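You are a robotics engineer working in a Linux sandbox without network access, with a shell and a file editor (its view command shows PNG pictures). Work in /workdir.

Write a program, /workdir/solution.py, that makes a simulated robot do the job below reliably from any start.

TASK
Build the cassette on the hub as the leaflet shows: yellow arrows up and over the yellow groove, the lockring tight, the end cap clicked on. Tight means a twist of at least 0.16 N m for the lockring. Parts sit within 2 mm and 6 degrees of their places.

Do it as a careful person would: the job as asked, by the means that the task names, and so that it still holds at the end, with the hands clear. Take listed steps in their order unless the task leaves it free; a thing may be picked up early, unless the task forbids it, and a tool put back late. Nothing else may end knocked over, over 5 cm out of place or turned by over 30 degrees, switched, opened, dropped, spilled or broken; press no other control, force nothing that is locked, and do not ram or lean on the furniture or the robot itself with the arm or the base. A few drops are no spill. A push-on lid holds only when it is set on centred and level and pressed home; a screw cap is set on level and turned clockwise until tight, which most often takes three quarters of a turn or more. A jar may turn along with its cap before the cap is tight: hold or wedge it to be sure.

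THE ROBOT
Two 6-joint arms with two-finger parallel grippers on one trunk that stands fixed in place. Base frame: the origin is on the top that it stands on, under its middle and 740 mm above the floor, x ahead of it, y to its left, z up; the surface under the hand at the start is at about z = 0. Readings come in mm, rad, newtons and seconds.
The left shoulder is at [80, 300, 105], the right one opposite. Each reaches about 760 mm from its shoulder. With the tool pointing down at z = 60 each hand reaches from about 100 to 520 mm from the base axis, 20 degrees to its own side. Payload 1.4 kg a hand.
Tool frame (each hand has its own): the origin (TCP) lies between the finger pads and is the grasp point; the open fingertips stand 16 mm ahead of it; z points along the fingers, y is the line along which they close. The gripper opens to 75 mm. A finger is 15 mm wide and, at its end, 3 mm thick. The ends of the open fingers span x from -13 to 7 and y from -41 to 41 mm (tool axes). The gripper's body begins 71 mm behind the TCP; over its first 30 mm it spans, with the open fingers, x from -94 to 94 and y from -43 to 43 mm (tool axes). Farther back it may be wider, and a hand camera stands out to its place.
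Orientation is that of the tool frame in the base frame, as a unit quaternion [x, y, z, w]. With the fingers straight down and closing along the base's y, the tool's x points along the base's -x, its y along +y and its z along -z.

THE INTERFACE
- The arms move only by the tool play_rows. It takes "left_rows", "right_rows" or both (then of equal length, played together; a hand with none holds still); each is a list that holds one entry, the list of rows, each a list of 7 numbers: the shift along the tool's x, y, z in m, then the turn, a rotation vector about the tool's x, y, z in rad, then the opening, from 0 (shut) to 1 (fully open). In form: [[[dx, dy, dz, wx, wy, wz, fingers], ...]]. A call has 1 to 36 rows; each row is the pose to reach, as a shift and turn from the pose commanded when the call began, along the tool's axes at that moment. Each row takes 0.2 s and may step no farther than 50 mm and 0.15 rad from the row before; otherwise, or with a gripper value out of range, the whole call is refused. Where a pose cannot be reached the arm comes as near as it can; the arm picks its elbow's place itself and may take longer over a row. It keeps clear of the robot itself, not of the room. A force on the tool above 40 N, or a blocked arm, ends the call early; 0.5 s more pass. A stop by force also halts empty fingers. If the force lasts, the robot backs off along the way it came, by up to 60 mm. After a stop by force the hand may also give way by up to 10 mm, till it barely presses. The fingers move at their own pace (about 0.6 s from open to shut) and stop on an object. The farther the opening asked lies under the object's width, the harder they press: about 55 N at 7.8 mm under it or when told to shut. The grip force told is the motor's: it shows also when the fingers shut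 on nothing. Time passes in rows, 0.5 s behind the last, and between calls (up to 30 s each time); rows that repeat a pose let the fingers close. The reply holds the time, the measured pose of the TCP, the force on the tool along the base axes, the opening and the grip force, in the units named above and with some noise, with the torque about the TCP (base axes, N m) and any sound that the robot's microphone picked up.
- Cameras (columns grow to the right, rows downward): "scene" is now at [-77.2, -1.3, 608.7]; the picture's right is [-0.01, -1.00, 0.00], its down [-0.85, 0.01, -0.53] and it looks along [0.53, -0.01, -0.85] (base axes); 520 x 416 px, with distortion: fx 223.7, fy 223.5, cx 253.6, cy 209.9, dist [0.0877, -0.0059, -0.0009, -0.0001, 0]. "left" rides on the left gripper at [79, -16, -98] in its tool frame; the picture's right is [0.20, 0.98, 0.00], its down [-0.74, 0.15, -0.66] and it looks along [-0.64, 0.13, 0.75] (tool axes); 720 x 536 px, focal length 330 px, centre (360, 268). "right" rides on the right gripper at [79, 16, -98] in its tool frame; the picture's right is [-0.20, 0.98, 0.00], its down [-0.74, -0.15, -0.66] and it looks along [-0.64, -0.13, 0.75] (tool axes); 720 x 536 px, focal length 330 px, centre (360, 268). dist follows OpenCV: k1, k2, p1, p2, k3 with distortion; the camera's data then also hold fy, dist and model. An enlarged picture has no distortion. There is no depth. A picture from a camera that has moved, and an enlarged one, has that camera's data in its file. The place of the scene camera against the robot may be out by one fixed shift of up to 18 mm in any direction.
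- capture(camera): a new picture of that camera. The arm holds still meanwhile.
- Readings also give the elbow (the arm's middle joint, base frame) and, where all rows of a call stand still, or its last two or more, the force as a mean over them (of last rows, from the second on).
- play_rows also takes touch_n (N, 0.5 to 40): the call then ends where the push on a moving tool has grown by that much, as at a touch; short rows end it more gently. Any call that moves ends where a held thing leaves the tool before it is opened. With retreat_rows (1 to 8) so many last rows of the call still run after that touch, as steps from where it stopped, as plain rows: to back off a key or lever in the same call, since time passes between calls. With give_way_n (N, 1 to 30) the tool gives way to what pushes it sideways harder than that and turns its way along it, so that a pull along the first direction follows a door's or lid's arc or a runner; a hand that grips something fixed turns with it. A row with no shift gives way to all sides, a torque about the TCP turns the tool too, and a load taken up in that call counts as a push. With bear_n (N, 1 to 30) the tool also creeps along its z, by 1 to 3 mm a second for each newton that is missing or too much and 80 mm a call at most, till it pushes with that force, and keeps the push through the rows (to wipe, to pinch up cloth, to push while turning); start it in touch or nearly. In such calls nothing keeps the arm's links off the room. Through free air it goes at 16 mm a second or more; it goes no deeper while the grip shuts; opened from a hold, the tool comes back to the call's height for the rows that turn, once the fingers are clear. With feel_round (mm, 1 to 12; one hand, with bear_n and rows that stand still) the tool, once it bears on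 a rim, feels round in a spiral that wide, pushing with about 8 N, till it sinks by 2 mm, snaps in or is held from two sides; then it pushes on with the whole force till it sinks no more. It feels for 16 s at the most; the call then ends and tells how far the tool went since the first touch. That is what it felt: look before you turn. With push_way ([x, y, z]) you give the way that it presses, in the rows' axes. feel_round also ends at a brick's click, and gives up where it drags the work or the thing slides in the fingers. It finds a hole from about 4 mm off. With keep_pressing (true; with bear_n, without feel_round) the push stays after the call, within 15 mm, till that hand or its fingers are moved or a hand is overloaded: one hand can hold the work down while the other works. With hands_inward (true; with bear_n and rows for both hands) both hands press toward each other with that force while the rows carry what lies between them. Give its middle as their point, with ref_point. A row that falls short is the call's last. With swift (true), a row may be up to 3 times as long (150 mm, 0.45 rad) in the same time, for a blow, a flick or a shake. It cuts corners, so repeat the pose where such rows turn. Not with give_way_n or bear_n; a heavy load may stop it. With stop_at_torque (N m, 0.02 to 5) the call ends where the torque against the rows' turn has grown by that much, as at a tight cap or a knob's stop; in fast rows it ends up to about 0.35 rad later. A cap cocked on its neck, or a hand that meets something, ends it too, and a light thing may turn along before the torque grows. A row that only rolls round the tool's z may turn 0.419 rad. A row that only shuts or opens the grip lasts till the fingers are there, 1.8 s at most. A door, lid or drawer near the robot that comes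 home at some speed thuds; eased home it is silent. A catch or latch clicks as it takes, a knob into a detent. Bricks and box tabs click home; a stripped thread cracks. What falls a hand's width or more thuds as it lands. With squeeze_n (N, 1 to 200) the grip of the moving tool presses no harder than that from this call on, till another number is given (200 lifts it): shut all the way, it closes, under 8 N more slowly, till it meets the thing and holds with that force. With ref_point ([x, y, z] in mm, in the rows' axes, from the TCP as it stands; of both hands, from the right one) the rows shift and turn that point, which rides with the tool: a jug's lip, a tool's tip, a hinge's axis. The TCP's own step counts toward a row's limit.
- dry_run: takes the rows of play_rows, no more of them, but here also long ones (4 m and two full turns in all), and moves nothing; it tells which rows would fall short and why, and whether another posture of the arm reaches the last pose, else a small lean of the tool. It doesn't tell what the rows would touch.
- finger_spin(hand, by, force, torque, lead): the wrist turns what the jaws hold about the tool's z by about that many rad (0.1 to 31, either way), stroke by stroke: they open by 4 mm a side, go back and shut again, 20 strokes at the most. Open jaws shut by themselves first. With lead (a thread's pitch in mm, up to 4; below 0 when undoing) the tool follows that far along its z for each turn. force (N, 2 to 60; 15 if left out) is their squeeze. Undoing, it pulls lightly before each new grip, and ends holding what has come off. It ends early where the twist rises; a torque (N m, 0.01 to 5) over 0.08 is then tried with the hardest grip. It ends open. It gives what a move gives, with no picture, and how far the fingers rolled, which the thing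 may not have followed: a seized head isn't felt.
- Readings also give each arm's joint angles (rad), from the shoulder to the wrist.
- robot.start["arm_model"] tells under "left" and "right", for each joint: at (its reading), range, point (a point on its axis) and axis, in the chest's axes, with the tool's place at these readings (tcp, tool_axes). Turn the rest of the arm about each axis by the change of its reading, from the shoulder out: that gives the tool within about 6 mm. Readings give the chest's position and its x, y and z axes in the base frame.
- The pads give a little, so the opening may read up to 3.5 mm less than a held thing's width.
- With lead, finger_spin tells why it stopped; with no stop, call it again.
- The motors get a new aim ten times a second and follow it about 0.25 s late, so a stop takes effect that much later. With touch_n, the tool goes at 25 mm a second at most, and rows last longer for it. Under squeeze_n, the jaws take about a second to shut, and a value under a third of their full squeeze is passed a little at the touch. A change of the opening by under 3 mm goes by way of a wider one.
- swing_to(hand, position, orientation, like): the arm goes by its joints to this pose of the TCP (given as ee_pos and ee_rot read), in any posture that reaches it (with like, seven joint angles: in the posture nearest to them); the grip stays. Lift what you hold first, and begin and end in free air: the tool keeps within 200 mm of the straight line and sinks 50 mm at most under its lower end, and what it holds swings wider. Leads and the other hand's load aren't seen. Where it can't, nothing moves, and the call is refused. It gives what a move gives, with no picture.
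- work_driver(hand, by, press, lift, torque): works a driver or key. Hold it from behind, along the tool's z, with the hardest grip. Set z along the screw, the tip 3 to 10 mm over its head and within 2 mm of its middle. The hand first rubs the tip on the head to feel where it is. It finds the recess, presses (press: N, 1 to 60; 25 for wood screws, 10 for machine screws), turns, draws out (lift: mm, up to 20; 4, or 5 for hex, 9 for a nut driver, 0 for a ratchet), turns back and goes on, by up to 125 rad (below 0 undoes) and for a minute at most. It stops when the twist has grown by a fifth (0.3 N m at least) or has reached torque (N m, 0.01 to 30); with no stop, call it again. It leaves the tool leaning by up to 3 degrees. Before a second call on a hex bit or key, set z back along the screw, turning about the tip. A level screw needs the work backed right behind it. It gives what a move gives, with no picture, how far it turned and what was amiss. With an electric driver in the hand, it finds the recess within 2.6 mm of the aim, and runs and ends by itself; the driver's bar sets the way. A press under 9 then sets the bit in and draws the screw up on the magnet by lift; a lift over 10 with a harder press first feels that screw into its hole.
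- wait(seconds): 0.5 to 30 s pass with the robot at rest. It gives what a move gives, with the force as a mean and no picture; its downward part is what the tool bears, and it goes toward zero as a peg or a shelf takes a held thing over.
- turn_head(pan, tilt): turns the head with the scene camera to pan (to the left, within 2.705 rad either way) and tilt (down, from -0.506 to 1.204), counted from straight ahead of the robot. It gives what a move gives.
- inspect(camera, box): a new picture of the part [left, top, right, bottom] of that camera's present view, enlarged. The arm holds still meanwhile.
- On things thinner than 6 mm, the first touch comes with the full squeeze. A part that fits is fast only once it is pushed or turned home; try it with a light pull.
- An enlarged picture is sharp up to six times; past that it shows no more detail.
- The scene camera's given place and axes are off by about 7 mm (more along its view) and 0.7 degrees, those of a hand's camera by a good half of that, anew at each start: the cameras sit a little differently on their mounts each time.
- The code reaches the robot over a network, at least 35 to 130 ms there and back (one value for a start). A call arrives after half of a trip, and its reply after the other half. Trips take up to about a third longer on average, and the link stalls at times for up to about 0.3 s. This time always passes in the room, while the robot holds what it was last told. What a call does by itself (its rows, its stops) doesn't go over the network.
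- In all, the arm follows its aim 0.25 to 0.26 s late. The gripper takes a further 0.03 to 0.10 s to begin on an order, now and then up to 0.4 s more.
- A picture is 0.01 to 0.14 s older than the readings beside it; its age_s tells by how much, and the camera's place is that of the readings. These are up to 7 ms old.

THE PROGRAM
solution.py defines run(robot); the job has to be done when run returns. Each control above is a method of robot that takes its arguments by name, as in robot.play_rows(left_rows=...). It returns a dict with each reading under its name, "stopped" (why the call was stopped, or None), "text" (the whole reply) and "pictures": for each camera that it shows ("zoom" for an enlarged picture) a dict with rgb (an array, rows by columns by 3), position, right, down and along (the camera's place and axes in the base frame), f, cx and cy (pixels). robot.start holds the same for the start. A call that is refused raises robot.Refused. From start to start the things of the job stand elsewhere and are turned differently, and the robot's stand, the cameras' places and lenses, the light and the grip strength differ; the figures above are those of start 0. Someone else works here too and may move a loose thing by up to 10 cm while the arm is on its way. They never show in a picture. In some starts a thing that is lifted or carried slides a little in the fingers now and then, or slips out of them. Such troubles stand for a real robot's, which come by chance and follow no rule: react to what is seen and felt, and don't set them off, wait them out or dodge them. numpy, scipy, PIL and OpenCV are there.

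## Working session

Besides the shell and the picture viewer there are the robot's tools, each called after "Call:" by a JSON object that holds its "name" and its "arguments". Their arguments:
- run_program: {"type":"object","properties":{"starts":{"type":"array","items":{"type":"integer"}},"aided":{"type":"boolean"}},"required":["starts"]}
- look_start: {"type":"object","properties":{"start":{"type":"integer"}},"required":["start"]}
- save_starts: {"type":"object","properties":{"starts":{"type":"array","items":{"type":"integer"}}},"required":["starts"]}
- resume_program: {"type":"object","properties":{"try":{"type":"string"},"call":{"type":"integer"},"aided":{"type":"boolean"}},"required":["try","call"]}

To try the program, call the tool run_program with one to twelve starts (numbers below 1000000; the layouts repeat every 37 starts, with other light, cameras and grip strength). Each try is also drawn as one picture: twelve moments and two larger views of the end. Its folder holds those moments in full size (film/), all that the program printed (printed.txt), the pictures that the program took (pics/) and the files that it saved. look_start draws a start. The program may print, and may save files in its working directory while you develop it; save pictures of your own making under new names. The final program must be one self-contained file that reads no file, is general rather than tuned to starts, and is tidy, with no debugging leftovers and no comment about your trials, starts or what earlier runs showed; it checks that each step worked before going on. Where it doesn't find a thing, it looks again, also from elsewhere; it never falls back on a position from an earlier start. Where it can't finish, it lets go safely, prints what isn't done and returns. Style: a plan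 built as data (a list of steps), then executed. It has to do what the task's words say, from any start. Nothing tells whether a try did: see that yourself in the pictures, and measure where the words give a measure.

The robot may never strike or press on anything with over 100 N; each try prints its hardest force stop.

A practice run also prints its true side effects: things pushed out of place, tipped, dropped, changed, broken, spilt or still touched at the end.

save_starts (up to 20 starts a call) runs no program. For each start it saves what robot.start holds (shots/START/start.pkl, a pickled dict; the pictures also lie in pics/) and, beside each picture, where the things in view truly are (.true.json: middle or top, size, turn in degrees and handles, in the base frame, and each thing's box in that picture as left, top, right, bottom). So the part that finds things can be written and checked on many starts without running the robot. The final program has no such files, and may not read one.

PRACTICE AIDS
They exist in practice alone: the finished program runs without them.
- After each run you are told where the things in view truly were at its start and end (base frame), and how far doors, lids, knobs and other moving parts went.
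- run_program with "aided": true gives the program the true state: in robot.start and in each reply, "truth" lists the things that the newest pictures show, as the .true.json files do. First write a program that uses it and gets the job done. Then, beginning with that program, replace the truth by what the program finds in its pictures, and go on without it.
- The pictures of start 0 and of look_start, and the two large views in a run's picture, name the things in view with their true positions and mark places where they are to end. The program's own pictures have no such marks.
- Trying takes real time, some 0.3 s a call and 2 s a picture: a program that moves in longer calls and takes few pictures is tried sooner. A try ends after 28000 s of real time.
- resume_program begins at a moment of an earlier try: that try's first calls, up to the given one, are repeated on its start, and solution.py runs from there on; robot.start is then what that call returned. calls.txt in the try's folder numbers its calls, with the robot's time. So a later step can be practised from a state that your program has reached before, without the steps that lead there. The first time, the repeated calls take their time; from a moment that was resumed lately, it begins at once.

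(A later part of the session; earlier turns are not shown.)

```bash
cd /workdir; cat src/j_stacking.py src/k_finding.py src/l_closing.py
```

```text
# ------------------------------------------------------------------------------------ stacking

STIR = np.array([(*polar(min(0.3 + k / 12, (25 - k) / 4), 72 * k), -max(1, k - 20)) for k in range(1, 25)])


class Stacking(Handling):
    """Sets parts on the hub."""

    def error(self, part, height=0.0):
        """Shift (mm) and turn (degrees) of a part from its place at a height over the hub."""
        error = offset(self.over_hub(height), part.pose())
        return error[:3], np.degrees(error[3:]) * [1, 1, bool(part.shape.teeth)]

    def height(self, part):
        return self.error(part)[0][2]

    def post_watch(self, arm, tools, radius):
        """Brings the free hand's camera to where it sees the other hand work in some poses. If
        there is no room for it, the head's camera watches."""
        watcher, ways, top = self.other(arm), arm.solve(np.array(tools))[0], self.hub.pose()[:3, 3]
        own = unit((tools[0] @ arm.camera.value)[:3, 3] - top)
        home = unit(links(watcher.side, watcher.tool.q)[0, :3, 3] - top)
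        way = unit(np.r_[home[:2] - 0.5 * own[:2], 0]) * (0.5 if radius > SMALL else 1.0) + (0, 0, 1)
        try:
            self.go(watcher, self.viewpoint(watcher, top, 165, way, 15, ways), SLIT)
            self.look_round(watcher)
            self.watchers = [watcher.camera, arm.camera]
        except Trouble:
            watcher.travel(RESTING)
            self.watchers = [self.scene, arm.camera]

    def hub_pictures(self, part, cameras):
        middle = (self.hub.pose()[:3, 3] + apply(part.pose(), (0, 0, part.shape.height / 2))) / 2
        return [self.picture(camera, middle, np.clip(part.shape.radius + 6, 26, 42)) for camera in cameras]

    def watch(self, part, slip=0.0, both=True):
        """Measures a part against the hub; it may have slipped in the fingers by about slip."""
        part.loosen(spread(0.1 + slip, np.multiply(0.2 + 3 * slip, (1, 1, bool(part.shape.teeth)))))
        pictures = self.hub_pictures(part, self.watchers[:1 + (both or self.scene in self.watchers)])
        for doubt in (0, 2, 5):
            part.loosen(spread(doubt, np.multiply(2 * doubt, (1, 1, bool(part.shape.teeth)))))
            if self.fit(pictures, [part, self.hub], {part: 0.38}):
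                return
        raise Missing(part)

    def bring(self, arm, part):
        """Carries a part to a little above the hub."""
        entry = part.shape.entry
        self.post_watch(arm, [self.over_hub(height) @ inv(part.value) for height in (0, 40, entry - 20)], part.shape.radius)
        self.go(arm, self.over_hub(28) @ inv(part.value))
        self.look_round(arm)
        self.watch(part)

    def finger_floor(self, arm, part):
        """The height of a part, held by its rim, at which the finger tips meet the sprocket below."""
        tips = apply(inv(part.value), [(x, side * arm.width / 2, z) for x, z in FINGER_CORNERS for side in (-1, 1)])
        return self.stack_top() - SPACER * (not self.stack()[-1].shape.teeth) - tips[:, 2].min()

    def deep_enough(self, arm, part):
        """The height down to which a part has to be worked before it is let go."""
        if part.shape.colour or arm.hold.pinch:
            return part.shape.engaged
        return max(part.shape.engaged, self.stack_top() + 0.7, self.finger_floor(arm, part) + 0.8)

    def thread(self, arm, part):
        """Works a part onto the hub: lines it up, sets it on and stirs it under a light push."""
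        entry = part.shape.entry
        arm.glide(self.over_hub(19) @ inv(part.value), 5)
        arm.settle(self.over_hub(19), 2.5, 1.5, part.value, 2)
        if entry < 10:
            arm.glide(self.over_hub(entry + 6) @ inv(part.value), 5)
        for attempt in range(6):
            for look in range(3):
                self.watch(part, 0.3 * bool(attempt), attempt > 0 and look == 0)
                move, turn = self.error(part, entry + 5)
                if norm(move[:2]) < 1.4 and abs(move[2]) < 3 and norm(turn) < 1.5:
                    break
                arm.settle(self.over_hub(entry + 5), 0.8, 1.0, part.value, 2)
            hover, start, point = arm.aim, part.pose(), self.hub.pose()[:3, 3]
            goal = self.over_hub(entry - 2.5) @ rz((0, 0, 1, -1, 2, -2)[attempt])
            aims = arm.aims_for([between(start, goal, k) @ inv(part.value) for k in (0.3, 0.6, 0.85, 1)])
            touch = aims[-1]
            arm.play(np.vstack([aims, touch + arm.lean([(0, 0, -1), (0, 0, -2.5)], point)]))
            for forces in (None, STIR):
                if forces is not None:
                    arm.play(touch + arm.lean(forces, point))
                excess = self.height(part) - self.deep_enough(arm, part)
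                if excess > -1.2:
                    self.watch(part, 0.3, excess < 1.2)
                move, turn = self.error(part)
                if move[2] < self.deep_enough(arm, part) and norm(move[:2]) < (2.5 if move[2] < entry - 3 else 0.9):
                    return
            arm.play(arm.ramp(arm.aim, hover, 5))
            arm.glide(self.over_hub(entry + 7) @ inv(part.value), 4)
        raise Trouble(f"the {part.name} does not go on the hub")

    def way_down(self, arm, part):
        """Tool poses that carry a pinched sprocket down the splines and then draw the fingers off
        it, low enough that it cannot wedge. There are none if the grip does not allow it."""
        seat, held, radius = self.stack_top(), inv(part.value), part.shape.radius
        below, best = max([0] + [other.shape.radius for other in self.stack()[-2:]]), (500, [])
        for aside in (0, 25, -25, 50, -50):
            tools = shifts(*np.outer(np.arange(0, 90, 4), apply(rz(aside), held[:3, 2]) * (-1, -1, 0)).T) @ held
            tips = norm(apply(tools, [(x, 0, 16) for x in (-7, -2, 4)])[..., :2]).min(-1)
            tools, tips = tools[tips < radius + 22], tips[tips < radius + 22]
            if not 18.7 < tips[0] < radius - 6 or tips.min() < 18.7:
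                continue
            heights, raised = seat + 0.5 + 0.25 * (below - tips - 12).clip(0) + 0.7 * (tips - radius - 5).clip(0), 0
            for _ in range(30):
                poses = self.over_hub(0) @ shifts(0, 0, heights + raised) @ tools
                q, room = arm.solve(poses)
                blocked = (self.clearance(arm, q, 6, self.on_hub() + [part, self.stand], []) < 1) | (room < 0.02)
                raised = raised + blocked
                if not blocked.any():
                    best = min(best, (raised[tips < radius].sum() + abs(aside), poses), key=lambda choice: choice[0])
                    break
        return best[1]

    def let_down(self, arm, part):
        """Slides a part down as far as the fingers can follow and lets it go."""
        seat, grip = self.stack_top(), arm.hold
        if grip.pinch:
            low, *away = list(self.way_down(arm, part)) or [arm.pose(), arm.pose() @ shift(0, 0, -grip.entry - 12)]
        else:
            low = self.over_hub(max(seat, self.finger_floor(arm, part) - 1)) @ inv(part.value)
        if low[2, 3] < arm.pose()[2, 3] - 1:
            arm.glide(low, 4)
        if low[2, 3] < arm.pose()[2, 3] - 2.5:
            arm.play(arm.aim + arm.lean(np.c_[polar(1, 90 * np.arange(8)), np.full(8, -1.5)], self.hub.pose()[:3, 3]))
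        arm.held = None
        arm.fingers_to(grip.width + (3.2 if grip.pinch else 10))
        self.expect_seated(part)
        if grip.pinch:
            arm.play(arm.aims_for(away))
        else:
            arm.glide(shift(0, 0, 30) @ arm.pose(), 8)

    def expect_seated(self, part):
        sigma = spread((0.2, 0.2, 0.25), (0.3, 0.3, 1.2 * bool(part.shape.teeth)))
        part.put(self.hub, shift(0, 0, self.stack_top()) @ SEAT_TURN, sigma)

    def seated(self, part, camera, mm):
        """Whether a part lies within some mm of its seat, a sprocket with its tabs in the grooves."""
        place, (picture,) = part.value, self.hub_pictures(part, [camera])
        kept = self.belief.keep()
        if self.fit([picture], [part, self.hub], {part: 0.38}):
            error = offset(place, part.value)
            if abs(error[2]) < mm and norm(error[3:5]) < mm / 27:
                return True
        self.belief.restore(kept)
        return False

    def press(self, part, gap, newtons):
        """Presses a part on the hub down with the finger tips, which stand a gap apart."""
        grips, top = rim_grips(ring_shape(gap / 2, part.shape.height), (0,), (15, 27, 42)), self.hub.pose()[:3, 3]
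        tools = np.array([self.over_hub(height) @ grips.poses for height in (self.height(part), 20)])
        ratings = {arm: self.rate(arm, tools, gap, self.on_hub(), (3, 8)) - grips.costs + 0.3 * self.random.random(len(grips.costs))
                   for arm in self.arms}
        arm = max(self.arms, key=lambda arm: ratings[arm].max())
        low, high = tools[:, ratings[arm].argmax()]
        self.go(arm, high, gap)
        self.look_round(arm)
        self.fit(self.hub_pictures(part, [arm.camera]), [self.hub], {self.hub: 0.35})
        arm.settle(high, 0.8, 1.0, tries=4)
        above = arm.aim
        arm.glide(low, 4)
        arm.play(arm.aim + arm.lean(np.vstack([STIR[::2] * (1, 1, 2), np.linspace((0, 0, -3), (0, 0, -newtons), 8)]), top))
        arm.play(arm.ramp(arm.aim, above, 10))
        self.watchers = [arm.camera, self.scene]


# ------------------------------------------------------------------------------------- finding

class Finding(Stacking):
    """Finds parts that lie loose."""

    def ground_at(self, point):
        """What lies under a point: the table or a base plate, and the height of its top."""
        for plate in (self.stand, self.tray, self.rack):
            if (np.abs(apply(inv(plate.pose()), point)[:2]) < plate.shape.bulk[0][3:5]).all():
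                return plate, apply(plate.pose(), (0, 0, PLATE))[2]
        return self.table, self.table.pose()[2, 3]

    def on_bench(self, points):
        x, y, _ = apply(inv(self.stand.pose()), points).T
        return (points[..., 0] > 20) & (x < 290) & (y > -560) & (y < 400)

    def blobs(self, picture, part):
        """Poses at which a patch of the part's colour and about its size shows, likeliest first."""
        shape, eye, found = part.shape, picture.camera.pose()[:3, 3], []
        mask = cv2.morphologyEx((picture.colour(shape.colour) > 0.5).astype(np.uint8), cv2.MORPH_CLOSE, np.ones((3, 3)))
        _, _, stats, middles = cv2.connectedComponentsWithStats(mask)
        for area, pixel in zip(stats[1:, 4], middles[1:]):
            point = picture.ground(pixel, self.table.pose()[2, 3] + shape.height / 2)
            point = picture.ground(pixel, self.ground_at(point)[1] + shape.height / 2)
            seen = apply(inv(picture.camera.pose()), point)
            share = area * (seen[2] / picture.focal) ** 2 * seen[2] / norm(seen) / (3 * shape.radius ** 2)
            arrow = norm(apply(inv(self.stand.pose()), point)[:2] - (-33, 0)) < 7 and share < 0.6
            if seen[2] > 0 and 0.15 < share < 2.5 and self.on_bench(point) and not arrow and not self.hidden(point[None], eye, part)[0]:
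                found.append((abs(np.log(share)), shift(*point - (0, 0, shape.height / 2))))
        return [pose for _, pose in sorted(found, key=lambda entry: entry[0])]

    def tracing(self, picture, point):
        sights = [Sight(picture, thing, self.hidden) for thing in self.things if thing.shape.walls and not thing.lost]
        return Tracing(picture, point, self.covered(picture, point[2], [self.leaflet]), sights)

    def rings(self, picture, part):
        """Poses at which the edges of a sprocket or a spacer show, likeliest first."""
        tracing, found = self.tracing(picture, picture.ground(picture.size / 2, PLATE)), []
        points = picture.ground(grid(*(np.arange(0, size, max(2, 2.5 * tracing.zoom)) for size in picture.size)), PLATE)
        points = points[self.on_bench(points)]
        slopes, turns = np.array([(0, 0)] + [(slope, turn) for slope in (28, 60) for turn in range(0, 360, 90)]).T
        tilts = rz(turns) @ ry(slopes)
        scores = np.array([tracing.rate(circle(BORE, 20), shifts(*points.T) @ tilt, 2.5) for tilt in tilts]) * (1 - slopes / 220)[:, None]
        for _ in range(min(10, len(points))):
            tilt, k = np.unravel_index(scores.argmax(), scores.shape)
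            found.append(trace([tracing], part.shape, shift(*points[k]) @ tilts[tilt], self.random))
            scores[:, norm(points - points[k]) < 14] = -1
        return [pose for score, pose in sorted(found, key=lambda entry: -entry[0]) if score > 0.27]

    def candidates(self, picture, part):
        return self.blobs(picture, part) if part.shape.colour else self.rings(picture, part)

    def guesses(self, picture, part, seed):
        """Ways in which a part may lie near a seed pose: the pose, its doubt and a bonus for the likelier ones."""
        shape, toothed = part.shape, bool(part.shape.teeth)
        if shape.colour:
            middle, down = shift(*apply(seed, (0, 0, shape.height / 2))), shift(0, 0, -shape.height / 2)
            tipped = [rz(yaw) @ ry(25) for yaw in range(0, 360, 90)] + [rz(yaw) @ ry(90) for yaw in range(0, 360, 30)]
            return ([(middle @ turn @ down, spread(4, (3, 3, 0)), bonus) for turn, bonus in ((np.eye(4), 0.03), (rx(180), 0.03))]
                    + [(middle @ turn @ down, spread(5, (14, 14, 0)), 0) for turn in tipped])
        _, pose = trace([self.tracing(picture, seed[:3, 3])], shape, seed, self.random)
        collar = (shape.height - SHEET) * toothed
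        below = picture.ground(picture.project(pose[:3, 3]), self.ground_at(pose[:3, 3])[1] - collar / 2)
        flat = shift(*below) @ hinge(2, np.arctan2(pose[1, 0], pose[0, 0]))
        return [(seed, spread(1.5, (3, 3, 3 * toothed)), 0), (pose, spread(2, (5, 5, 3 * toothed)), 0),
                (flat, spread((2, 2, 0.4 + collar / 2), (0.5, 0.5, 3 * toothed)), 0.04)]

    def identify(self, arm, part, seed):
        """Tries the ways in which a part may lie against a close picture."""
        picture = self.picture(arm.camera, apply(seed, (0, 0, part.shape.height / 2)), part.shape.radius + 14)
        kept, last, best = self.belief.keep(), part.pose(), (0.45, None)
        for pose, sigma, bonus in self.guesses(picture, part, seed):
            part.put(self.table, inv(self.table.pose()) @ pose, sigma)
            if self.recognise(picture, part) and self.quality[part] + bonus > best[0]:
                best = self.quality[part] + bonus, self.belief.keep()
            self.belief.restore(kept)
        if best[1]:
            self.belief.restore(best[1])
            moved = (np.abs(offset(last, part.pose())) > spread(3, 4)).any()
            part.lost, part.unread = False, part.unread or moved and bool(part.shape.teeth)
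            if part.unread:
                if apply(inv(part.pose()), arm.camera.pose()[:3, 3])[2] < 0:
                    part.turn_over(spread(1, 2))
                self.read_arrow(picture, part)

    def open_side(self, point):
        """The direction from which a point near the hub is best seen."""
        away = np.r_[point[:2] - self.hub.pose()[:2, 3], 0]
        return unit(away) * np.clip(1 - norm(away) / 160, 0, 1) * (norm(away) > 20) + (0, 0, 1)

    def examine(self, part, seeds):
        """Has a close look at some poses that lie together, and at what else shows around them."""
        point, face = seeds[0][:3, 3], seeds[0][:3, 2]
        arm = self.nearer_arm(point + (0, -60, 0))
        way = self.open_side(point) + (-0.3, 0, 0) + (0 if part.shape.colour else 0.7 * face * (1, 1, 0))
        try:
            self.go(arm, self.viewpoint(arm, point, 190, way + 0.15 * self.random.normal(size=3)), SLIT)
        except Trouble:
            return
        picture = self.picture(arm.camera)
        self.fit([picture], self.fixtures)
        for seed in [seed for seed in self.candidates(picture, part) if norm(seed[:2, 3] - point[:2]) < 130][:3] + seeds:
            if part.lost:
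                self.identify(arm, part, seed)

    def overviews(self, part):
        """Pictures of the bench: from the head first, then from the hands wherever nothing was seen yet."""
        stand = self.stand.pose()
        unseen = apply(stand, level(grid(np.arange(-270, 271, 15), np.arange(-540, 381, 15)), PLATE + 6))
        behind = apply(inv(self.leaflet.parent.pose()), unseen)
        unseen = unseen[((behind[:, 0] < 0) | (np.abs(behind[:, 1]) > LEAFLET[0] / 2)) & (self.room_at(unseen, part) > 5)]
        for arm in self.arms:
            arm.travel(RESTING)
        for k in range(18):
            if k < 3:
                picture = self.picture(self.scene, apply(stand, (0, (0, -330, 250)[k], 0)), 240)
            else:
                wanted = np.exp(-0.5 * norm((unseen - stand[:3, 3] - (0, -80, 0)) / (150, 300, 1e3)) ** 2)
                point = unseen[(np.exp(-0.5 * (distances(unseen, unseen) / 60) ** 2) @ wanted).argmax()]
                unseen, arm = unseen[norm(unseen - point) > 25], self.nearer_arm(point + (0, -60, 0))
                try:
                    self.go(arm, self.viewpoint(arm, point, 300, self.open_side(point)), SLIT)
                except Trouble:
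                    continue
                picture = self.picture(arm.camera)
                self.fit([picture], self.fixtures)
            eye = picture.camera.pose()
            near = (apply(inv(eye), unseen)[:, 2] > 50) & (norm(unseen - eye[:3, 3]) < 1.8 * picture.focal)
            unseen = unseen[~(near & picture.inside(picture.project(unseen), 15) & ~self.hidden(unseen, eye[:3, 3], part))]
            yield picture
            if len(unseen) < 3:
                return

    def find(self, part):
        """Looks for a part until it is recognised from near by: first where it last was, then all over the bench."""
        seeds, seen, part.lost = [part.pose()], part.parent, True
        part.attach(self.table, spread(0, 0))
        if norm(self.error(part)[0]) < 80:
            seeds += [self.over_hub(part.shape.entry), self.over_hub(self.stack_top())]
        if seen:
            self.examine(part, seeds)
        for picture in self.overviews(part) if part.lost else ():
            for seed in self.candidates(picture, part)[:3]:
                self.examine(part, [seed])
                if not part.lost:
                    return
        if part.lost:
            raise Trouble(f"the {part.name} is not to be found")


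# ------------------------------------------------------------------------------------- closing

STROKE_STEP, RING_SEAT, RING_PITCH = 3.5, -4.1, 1.0


class Closing(Finding):
    """Turns the lockring and pushes the end cap."""

    def arcs_from(self, arm, tools, width):
        """For tool poses on the lockring: the poses that turn it clockwise step by step, and how
        many of those can be reached in a row."""
        hub = self.hub.pose()
        poses = (hub @ rz(-STROKE_STEP * np.arange(42)) @ inv(hub))[:, None] @ tools
        q, room = arm.solve(poses)
        free = np.cumprod(room > 0.1, 0).astype(bool)
        free[::4][free[::4]] = self.clearance(arm, q[::4][free[::4]], width, self.on_hub(), []) > 10
        return poses, np.cumprod(free, 0).sum(0)

    def take_ring(self, part):
        """Grips the lockring on the hub with the hand that can turn it farthest."""
        grips = rim_grips(part.shape, (5,), (15, 21, 27, 34, 42), "twist")
        starts, near = self.over_hub(self.height(part)) @ grips.poses, self.over_hub(self.height(part)) @ grips.backed_off(20)
        ratings = {arm: np.isfinite(self.rate(arm, near[None], grips.opening, self.on_hub(), (8,)))
                   * (self.arcs_from(arm, starts, grips.opening)[1] - 28 * grips.costs) for arm in self.arms}
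        arm = max(self.arms, key=lambda arm: ratings[arm].max())
        part.value = shift(0, 0, self.height(part)) @ SEAT_TURN
        arm.hold = grips[ratings[arm].argmax()]
        self.go(arm, near[ratings[arm].argmax()], grips.opening, self.on_hub())
        self.grasp(arm, part, arm.hold)
        return arm

    def turned(self, arm, start, degrees, push=0.0):
        """Commands that turn the tool clockwise about the hub from a pose, pushing down with some newtons."""
        hub = self.hub.pose()
        postures = arm.solve(hub @ rz(-np.asarray(degrees)) @ inv(hub) @ start)[0]
        return [arm.tool.reading_for(q) + arm.lean((0, 0, -push), hub[:3, 3], q) for q in postures]

    def stroke(self, arm, push):
        """Turns the lockring until the arm's reach or the twist ends it. Returns the degrees turned
        and whether the ring then stood a twist of well over what the task asks for."""
        start, hub = arm.pose(), self.hub.pose()
        count = int(np.clip(self.arcs_from(arm, start[None], arm.hold.opening)[1][0] - 3, 4, 36))
        aims = self.turned(arm, start, STROKE_STEP * np.arange(count + 1), push)
        arm.play(aims[:1])
        stopped = arm.play(aims[1:], stop_at_torque=0.23)["stopped"]
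        here, twists = arm.pose(), []
        for lead in (0, 3, 4.5, 6, 7.5) if stopped else ():
            if max(twists, default=0) < 0.55:
                arm.play(self.turned(arm, here, [lead, lead]))
                twists.append(arm.torque[2])
        arm.play([arm.tool.q])
        return -np.degrees(offset(hub, here @ inv(start) @ hub)[5]), bool(stopped) and max(twists) > 0.45

    def leave(self, arm, part, height):
        """Lets go of a part on the hub."""
        arm.held = None
        arm.fingers_to(arm.hold.opening)
        part.put(self.hub, shift(0, 0, height) @ SEAT_TURN, spread((0.3, 0.3, 0.7), (0.5, 0.5, 0)))
        arm.glide(shift(0, 0, 20) @ arm.pose(), 8)

    def snapped(self):
        return any(word in sound for sound in self.sounds for word in ("snap", "click"))

    def push_home(self, arm):
        """Pushes the held end cap ever harder until it snaps, and a little more."""
        rest, top = arm.tool.q, self.hub.pose()[:3, 3]
        for newtons in (3, 6, 9, 12, 15, 18, 22, 26):
            last = self.snapped()
            arm.play([rest + arm.lean((0, 0, -newtons), top)] * 2)
            if last:
                break
        arm.play(arm.ramp(arm.aim, arm.tool.q, 10))
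```

```bash
cd /workdir; cat src/e_arm.py src/h_grips.py; sed -n 1,60p src/d_vision.py
```

```text
# ---------------------------------------------------------------------------------------- arms

FULL_OPENING, SLIT, CAMERA_BALL = 75.0, 8.0, 18.5
STIFFNESS = np.array([80.0, 80.0, 80.0, 10.0, 10.0, 10.0])
LINK_BALLS = np.array(
    [(0, 0, 0, 35, 50), (0, 20, 0, 105, 48), (1, 0, 0, 264, 48), (2, 245, 0, 60, 42), (3, 30, 0, 25, 36),
     (3, 74, 0, 50, 38), (4, 0, 0, 0, 36), (4, 30, 0, 0, 32), (6, -44, 0, -112, 31)]
    + [(1, 0, 0, z, 38) for z in (55, 105, 155, 205)] + [(2, x, 0, 58, 36) for x in (15, 60, 105, 150, 195)]
    + [(6, x, y, -82, 19) for x in (-14, -44, -74) for y in (-25, 0, 25)])
FINGER_BALLS = np.array(
    [(1, 1.5, 13, 3), (-4, 1.5, 13, 3), (0, 2, 6, 4), (-8, 2, 6, 4), (-1, 3, -4, 5), (-15, 3, -4, 5), (-3, 6, -17, 7),
     (-22, 6, -17, 7), (-6, 9, -35, 10), (-32, 9, -35, 10), (-10, 14, -56, 14), (-48, 14, -56, 14)])


def pose_of(position, quaternion):
    return frame(position, Rotation.from_quat(quaternion).as_rotvec())


def camera_pose(data):
    T = frame(data["position"])
    T[:3, :3] = Rotation.from_matrix(np.c_[data["right"], data["down"], data["along"]]).as_matrix()
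    return T


class Camera(Node):
    def __init__(self, belief, name, parent, value, sigma, data):
        super().__init__(belief, parent, value, sigma)
        self.name, self.gains = name, balance(data["rgb"])
        self.focal, self.centre = float(data["f"]), np.array([data["cx"], data["cy"]], float)
        self.size = np.array(np.shape(data["rgb"])[1::-1])
        self.barrel = float(data["dist"][0]) if "dist" in data else 0.0

    def shows(self, point):
        seen = apply(inv(self.pose()), point)
        return seen[2] > 40 and (np.abs(seen[:2]) / seen[2] * self.focal < self.size / 2 - 25).all()

    def box(self, point, radius):
        """The part of the view that shows a ball."""
        seen = apply(inv(self.pose()), point)
        way = seen[:2] / max(seen[2], 1)
        half = np.clip(self.focal * radius / max(seen[2], 1) * np.sqrt(1 + way @ way) / self.size[1], 1 / 12, 0.5) * self.size
        middle = np.clip(self.centre + self.focal * way * (1 + self.barrel * (way @ way)), half, self.size - half)
        return [float(edge) for edge in (*(middle - half), *(middle + half))]


class Arm:
    """One arm. Goals are true poses; the commands lead them by what the soft joints lag."""

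    def __init__(self, cell, name, side):
        self.cell, self.name, self.side = cell, name, side
        start = cell.robot.start
        read = pose_of(start[name + "_ee_pos"], start[name + "_ee_rot"])
        self.tool = Joints(cell.belief, side, inverse(side, read)[0])
        data = start["pictures"][name]
        self.camera = Camera(cell.belief, name, self.tool, inv(read) @ camera_pose(data), spread((2.5, 2.5, 5), 0.35), data)
        self.fingers = Thing(cell.belief, name + " fingers", FingerShape(), self.tool, np.eye(4), spread(0, 0))
        self.aim, self.aim_known, self.held, self.hold = self.tool.q, False, None, None
        self.note(start, True)
        self.opening = min(self.width, FULL_OPENING)

    def note(self, reply, moved):
        read = pose_of(reply[self.name + "_ee_pos"], reply[self.name + "_ee_rot"])
        change = offset(forward(self.side, self.tool.q), read)
        if moved or norm(change[:3]) > 0.3 or norm(change[3:]) > 0.004:
            self.tool.moved_to(inverse(self.side, read)[0])
        self.width, self.grip = reply[self.name + "_width"], reply[self.name + "_gripper_force"]
        self.force, self.torque = (np.array(reply[self.name + key]) for key in ("_contact_force", "_wrist_torque"))

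    def pose(self):
        return self.tool.pose()

    def solve(self, poses):
        """True joint angles for tool poses, and the room that the motors keep to their limits."""
        q, room = inverse(self.side, poses)
        read = q - (self.tool.true() - self.tool.q)
        return q, np.minimum(room + 0.04, np.minimum(read - LOW, HIGH - read).min(-1))

    def balls(self, q, width=None, loaded=True):
        """Centres and radii of balls that stand for the arm and what it holds."""
        width = self.width if width is None else width
        x, y, z = self.camera.value[:3, 3]
        extra = [(x, y, z, CAMERA_BALL), (x - 30, y, z - 5, 8), (x - 55, y, z - 10, 8)]
        extra += [(x, sense * (y + width / 2), z, radius) for x, y, z, radius in FINGER_BALLS for sense in (-1, 1)]
        if self.held and loaded:
            shape = self.held.shape
            rim = apply(self.held.value, level(circle(shape.radius - 2, 12)[0], shape.height / 2))
            extra += [(*point, max(2, shape.height / 2)) for point in rim]
        balls = np.vstack([LINK_BALLS, np.c_[np.full(len(extra), 6), extra]])
        frames = links(self.side, q)[..., balls[:, 0].astype(int), :3, :]
        return (frames[..., :3] @ balls[:, 1:4, None])[..., 0] + frames[..., 3], balls[:, 4], balls[:, 0]

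    def hand_balls(self, width):
        """The balls of the empty hand, in the tool's frame."""
        centres, radii, link = self.balls(self.tool.q, width, False)
        return apply(inv(forward(self.side, self.tool.q)), centres[link == 6]), radii[link == 6]

    def hides(self, points, eye, q=None):
        """Which points the arm hides from an eye."""
        q = self.tool.true() if q is None else q
        tool, (centres, radii, _) = inv(forward(self.side, q)), self.balls(q)
        bulky = (radii > 30) | (radii == CAMERA_BALL) & (norm(centres - eye) > 5)
        hidden = behind_balls(points, eye, centres[bulky], radii[bulky])
        points, eye, gap = apply(tool, points), apply(tool, eye), self.width / 2
        for sense in (-1, 1):
            finger = np.array([(0, -sense, 0, 0.3 - gap), (1, 0, 0, 6.5), (0, 0, 1, 17.5), (0, 0, -1, 72),
                               (-1, 0, 0.78, 20.5), (0, sense, 0.42, gap + 9.5)])
            hidden |= behind_planes(points, eye, finger)
        return hidden | behind_planes(points, eye, box((-90, -gap - 38, -92), (7, gap + 38, -58)))

    def call(self, control, **arguments):
        reply = getattr(self.cell.robot, control)(**arguments)
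        for arm in self.cell.arms:
            arm.note(reply, arm is self)
        self.cell.sounds += [line for line in reply["text"].splitlines() if line.startswith("heard")]
        return reply

    def resume(self):
        """Makes the commanded pose known again by commanding one."""
        q = np.clip(self.tool.q, LOW + 0.01, HIGH - 0.01)
        T = forward(self.side, q)
        self.call("swing_to", hand=self.name, position=T[:3, 3].tolist(), like=np.insert(q, 2, 0).tolist(),
                  orientation=Rotation.from_matrix(T[:3, :3]).as_quat().tolist())
        self.aim, self.aim_known = q, True

    def play(self, aims, opening=None, **options):
        """Commands a list of joint angles, one a row. Returns the last reply."""
        if not self.aim_known:
            self.resume()
        self.opening = self.opening if opening is None else float(np.clip(opening, 0, FULL_OPENING))
        aims = np.vstack([self.aim, np.clip(aims, LOW + 0.004, HIGH - 0.004)])
        aims = np.vstack([np.linspace(a, b, 2 + int(self.rows_needed(a, b, 47, 0.145)))[1:] for a, b in zip(aims, aims[1:])])
        for first in range(0, len(aims), 36):
            begin = forward(self.side, self.aim)
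            rows = [[*(offset(begin, T) * np.repeat([0.001, 1], 3)).tolist(), self.opening / FULL_OPENING]
                    for T in forward(self.side, aims[first:first + 36])]
            reply = self.call("play_rows", **{self.name + "_rows": [rows]}, **options)
            self.aim = aims[first:first + 36][-1]
            if reply["stopped"] or "out of reach" in reply["text"]:
                self.aim, self.aim_known = self.tool.q, "now the measured" in reply["text"]
                break
        for arm in self.cell.arms:
            if arm.held and f"({arm.name} hand): the held thing left" in reply["text"]:
                part, arm.held = arm.held, None
                part.attach(self.cell.table, spread(0, 0))
                raise Missing(part)
        return reply

    def rows_needed(self, start, end, mm, rad):
        T = forward(self.side, np.linspace(start, end, 11))
        steps = inv(T[:-1]) @ T[1:]
        return 10 * max(norm(steps[:, :3, 3]).max() / mm, Rotation.from_matrix(steps[:, :3, :3]).magnitude().max() / rad)

    def ramp(self, start, end, step):
        """Joint angles for rows from one posture to another, eased at both ends."""
        count = max(self.rows_needed(start, end, step, 0.135), np.abs(end - start).max() / 0.2)
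        speeds = np.r_[0.4, np.ones(int(np.ceil(count))), 0.5, 0.2] if count > 1 else np.ones(1)
        return start + (end - start) * (np.cumsum(speeds) / speeds.sum())[:, None]

    def follow(self, postures, opening=None):
        """Goes through true postures in free air."""
        stops = [self.aim] + [self.tool.reading_for(q) for q in postures]
        reply = self.play(np.vstack([self.ramp(a, b, 42) for a, b in zip(stops, stops[1:])]), opening)
        return self.aim_known and not reply["stopped"]

    def travel(self, goal, opening=None, ignore=()):
        """Goes to a posture or a tool pose on a way that is clear."""
        q = goal if goal.ndim == 1 else inverse(self.side, goal)[0]
        width = max(self.width, 0 if opening is None else opening)
        for _ in range(3):
            if self.follow(self.cell.route(self, q, width, ignore), opening):
                return
        raise Trouble(f"the {self.name} arm was stopped on its way")

    def aims_for(self, poses, gain=1.0):
        """Commands for true poses near the present one, keeping the present lead."""
        q, room = self.solve(np.array(poses))
        if room.min() < -0.01:
            raise Trouble(f"the {self.name} arm does not reach far enough")
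        return self.aim + gain * (np.array([self.tool.reading_for(one) for one in q]) - self.tool.q)

    def glide(self, goal, step=10.0, opening=None, **options):
        """Moves the tool on a straight line."""
        here = self.pose()
        way = offset(here, goal)
        count = int(max(1, np.ceil(norm(way[:3]) / step), np.ceil(norm(way[3:]) / 0.1)))
        return self.play(self.aims_for([between(here, goal, (k + 1) / count) for k in range(count)]), opening, **options)

    def lean(self, forces, point, q=None):
        """By how much the commands must lead the soft joints to push a point with these forces."""
        motions = joint_motions(self.side, links(self.side, self.tool.true() if q is None else q))
        levers = (motions[:3] + np.cross(motions[3:].T, point).T) / 1000
        return np.asarray(forces) @ levers / STIFFNESS

    def settle(self, goal, mm=0.5, degrees=0.5, point=np.eye(4), tries=6):
        """Corrects the command until a frame that rides with the tool has come to its goal."""
        for _ in range(tries):
            miss = offset(self.pose() @ point, goal)
            if norm(miss[:3]) < mm and np.degrees(norm(miss[3:])) < degrees:
                return True
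            self.play(self.aims_for([goal @ inv(point)], 0.65))
        return False

    def fingers_to(self, opening, **options):
        return self.play([self.aim] * 2, opening, **options)


# --------------------------------------------------------------------------------------- grips

PAD, SMALL = 11.5, 31
FINGER_CORNERS = np.array([(4, 16), (5.1, 3), (-7, 16), (-27, -10)])


class Grips:
    """Ways to hold a part: poses of the tool in the part's frame, with their costs. A pinch holds
    the two faces, the other grips hold edges. The fingers reach over the part by entry, give or take
    the play. Grips of the same style differ only by a turn about the part's axis."""

    def __init__(self, kind, poses, costs, styles, entry, width, play=np.inf):
        self.kind, self.poses, self.costs, self.styles = kind, poses, costs, styles
        self.entry, self.width, self.play, self.pinch = entry, width, play, kind == "pinch"
        self.opening = min(FULL_OPENING, width + (20 if self.pinch else 13))
        self.squeeze = {"pinch": 200, "rim": 25, "edge": 25, "twist": 45}[kind]

    def __getitem__(self, k):
        return Grips(self.kind, self.poses[k], self.costs[k], self.styles[k], self.entry, self.width, self.play)

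    def like(self, poses):
        """Grips of the same kind at other poses."""
        return Grips(self.kind, poses, np.zeros(len(poses)), np.zeros(len(poses)), self.entry, self.width, self.play)

    def backed_off(self, mm):
        """The tool on its way to the grip, with the finger tips some mm short of the part."""
        return self.poses @ shift(0, 0, -self.entry - mm)

    def sides(self):
        """The directions in which the hand stands from the part's axis, in degrees."""
        body = self.poses @ [0, 0, -60, 1]
        return np.degrees(np.arctan2(body[..., 1], body[..., 0]))


def pinch_grips(shape):
    """Grips on the faces, pointing at the bore or a little aside of it."""
    turn, aside, roll = grid(np.arange(-180, 180, 5), [-30, -15, 0, 15, 30], [-90, 90]).T
    reach = np.clip(shape.radius - 14, 21.5, 25) if shape.radius > SMALL else 13
    tips = shifts(reach + 5 * np.abs(np.sin(np.radians(aside))), 0, shape.height - SHEET / 2)
    poses = rz(turn) @ tips @ rz(aside) @ ry(-90) @ rz(roll) @ shift(1.5, 0, -16)
    return Grips("pinch", poses, np.abs(aside) * 3 / (shape.teeth or 11) ** 2, aside + roll * 10, shape.radius - reach, SHEET)


def rim_grips(shape, depths, leans, kind="rim"):
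    """Grips across the part from above, with the fingers reaching below its top by one of the
    depths; the first depth is the best. On a sprocket the pads meet two teeth."""
    turns, odd = np.arange(0, 360, 10.0), shape.teeth % 2
    if shape.teeth:
        count = shape.teeth * (1 + odd)
        turns = 360 / count * (np.arange(count) + odd / 2) + 90
    turn, lean, depth = grid(turns, leans, depths).T
    drop = (polar(1, lean) @ (FINGER_CORNERS - (-0.8, PAD))[:, ::-1].T).max(1)
    pads = shifts(2.2 * odd * np.sign(np.sin(np.radians((turn + 90) * shape.teeth))), 0, shape.height - depth + drop)
    poses = rz(turn) @ pads @ ry(-lean) @ DOWN @ shift(0.8, 0, -PAD)
    costs = np.sqrt(np.abs(lean - 27) + 4) / 12 - 1 / 6 + 0.3 * (depth != depths[0])
    return Grips(kind, poses, costs, lean + depth / 100, max(depths) + 1, 2 * shape.radius, max(depths) ** 2 / 25)


def edge_grips(shape):
    """Grips for a sprocket or a spacer that lies flat: one finger tip in the bore, the other one
    outside, between two teeth. The poses end a little above the part."""
    count, outer = shape.teeth or 24, shape.radius - 1.5 * bool(shape.teeth)
    tooth, side, lean = grid(np.arange(count) + 0.5, (-1, 1), (-40, -20, 0, 20, 40)).T
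    tips = rz(360 / count * tooth - 90 * side) @ shifts(0, side * (outer + 16.6) / 2, shape.height + 2 + np.abs(lean) / 40)
    poses = tips @ ry(-lean) @ DOWN @ shifts(1.5 - 3.7 * np.sign(lean), 0, -16)
    return Grips("edge", poses, np.abs(lean) / 80, lean + side, 0, outer - 16.6)


def placing_grips(shape):
    """The grips with which a part can be set on the hub."""
    if shape.colour:
        return rim_grips(shape, (8,) if shape.entry else (6, 4.5), (-30, -15, 0, 10, 20, 27, 34, 42, 50, 62, 75, 90))
    if shape.radius > SMALL:
        return pinch_grips(shape)
    return rim_grips(shape, (5 if shape.height > 3 else 6,), (20, 27, 34, 42, 50))


def underside_grips(shape):
    """Grips for a part that lies upside down or on its side."""
    grips = rim_grips(shape, (8 if shape.entry else 10.5,), (-30, -15, 0, 15, 27, 42, 60, 75, 90))
    grips.poses = shift(0, 0, shape.height) @ rx(180) @ grips.poses
    return grips


# -------------------------------------------------------------------------------------- vision

def ramp(value, low, high):
    return np.clip((value - low) / (high - low), 0, 1).astype(np.float32)


def balance(rgb):
    """Gains that give the table's wood its usual colour, to take out a camera's colour cast."""
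    pixels = cv2.blur(np.asarray(rgb), (5, 5)).reshape(-1, 3)[::7] + 4.0
    tint = -np.diff(np.log(pixels))
    warm = (tint.sum(1) > 0.42) & (pixels[:, 0] > 90)
    if warm.sum() < 100:
        return np.ones(3, np.float32)
    counts, *bins = np.histogram2d(*tint[warm].T, bins=40, range=[(-0.2, 1.0)] * 2)
    peak = np.unravel_index(cv2.GaussianBlur(counts, (0, 0), 1.5).argmax(), counts.shape)
    wood = warm & (norm(tint - [bins[0][peak[0]], bins[1][peak[1]]]) < 0.1)
    return ((200, 158, 100) / np.median(pixels[wood], 0)).astype(np.float32)


class Picture:
    """A picture without distortion, taken by the camera of a node."""

    WAYS = 6

    def __init__(self, data, camera):
        self.camera, self.rgb = camera, np.asarray(data["rgb"])
        self.focal, self.centre = float(data["f"]), np.array([data["cx"], data["cy"]], float)
        self.size = np.array(self.rgb.shape[1::-1])
        self.tone = cv2.GaussianBlur(np.sqrt(self.rgb.astype(np.float32) + 4), (0, 0), 0.9)
        dx, dy = (cv2.Sobel(self.tone, cv2.CV_32F, *way, scale=1 / 8) for way in ((1, 0), (0, 1)))
        xx, xy, yy = (dx * dx).sum(2), (dx * dy).sum(2), (dy * dy).sum(2)
        self.grain = float(np.sqrt(np.percentile(xx[::4, ::4], 40))) + 0.015
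        angles = np.arange(self.WAYS) * np.pi / self.WAYS
        across = [np.sqrt(np.abs(c * c * xx + 2 * c * s * xy + s * s * yy))
                  for c, s in zip(np.cos(angles).tolist(), np.sin(angles).tolist())]
        self.edges = []
        for k in range(self.WAYS):
            clear = np.maximum(across[k] - 1.5 * across[k - self.WAYS // 2] - 2 * self.grain, 0)
            self.edges.append(clear / (clear + 0.2))
        self.maps = {}

    def colour(self, name):
        if name not in self.maps:
            r, g, b = np.log(cv2.GaussianBlur(self.rgb * self.camera.gains, (0, 0), 0.8) + 8).transpose(2, 0, 1)
            self.maps[name] = {
                "red": lambda: ramp(r - np.maximum(g, b), 0.45, 0.8),
                "blue": lambda: ramp(b - r, 0.3, 0.55) * ramp(g - r, 0, 0.15),
                "purple": lambda: ramp(np.minimum(r, b) - g, 0.15, 0.4),
                "yellow": lambda: np.maximum(ramp(g - b, 0.7, 1.0) * ramp(r - g, 0.75, 0.55),
                                             ramp(self.rgb[..., 1], 235, 245) * ramp(self.rgb[..., 2], 205, 190)),
                "grey": lambda: ramp(r - b, 0.4, 0.2) * ramp(g, 5.2, 4.9),
                "white": lambda: ramp(r - b, 0.45, 0.3) * ramp(g, 4.9, 5.15),
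                "black": lambda: ramp(g, 4.9, 3.4),
            }[name]()
        return self.maps[name]

    def pixels(self, points):
        """Image places of points that are given in the camera's frame."""
```

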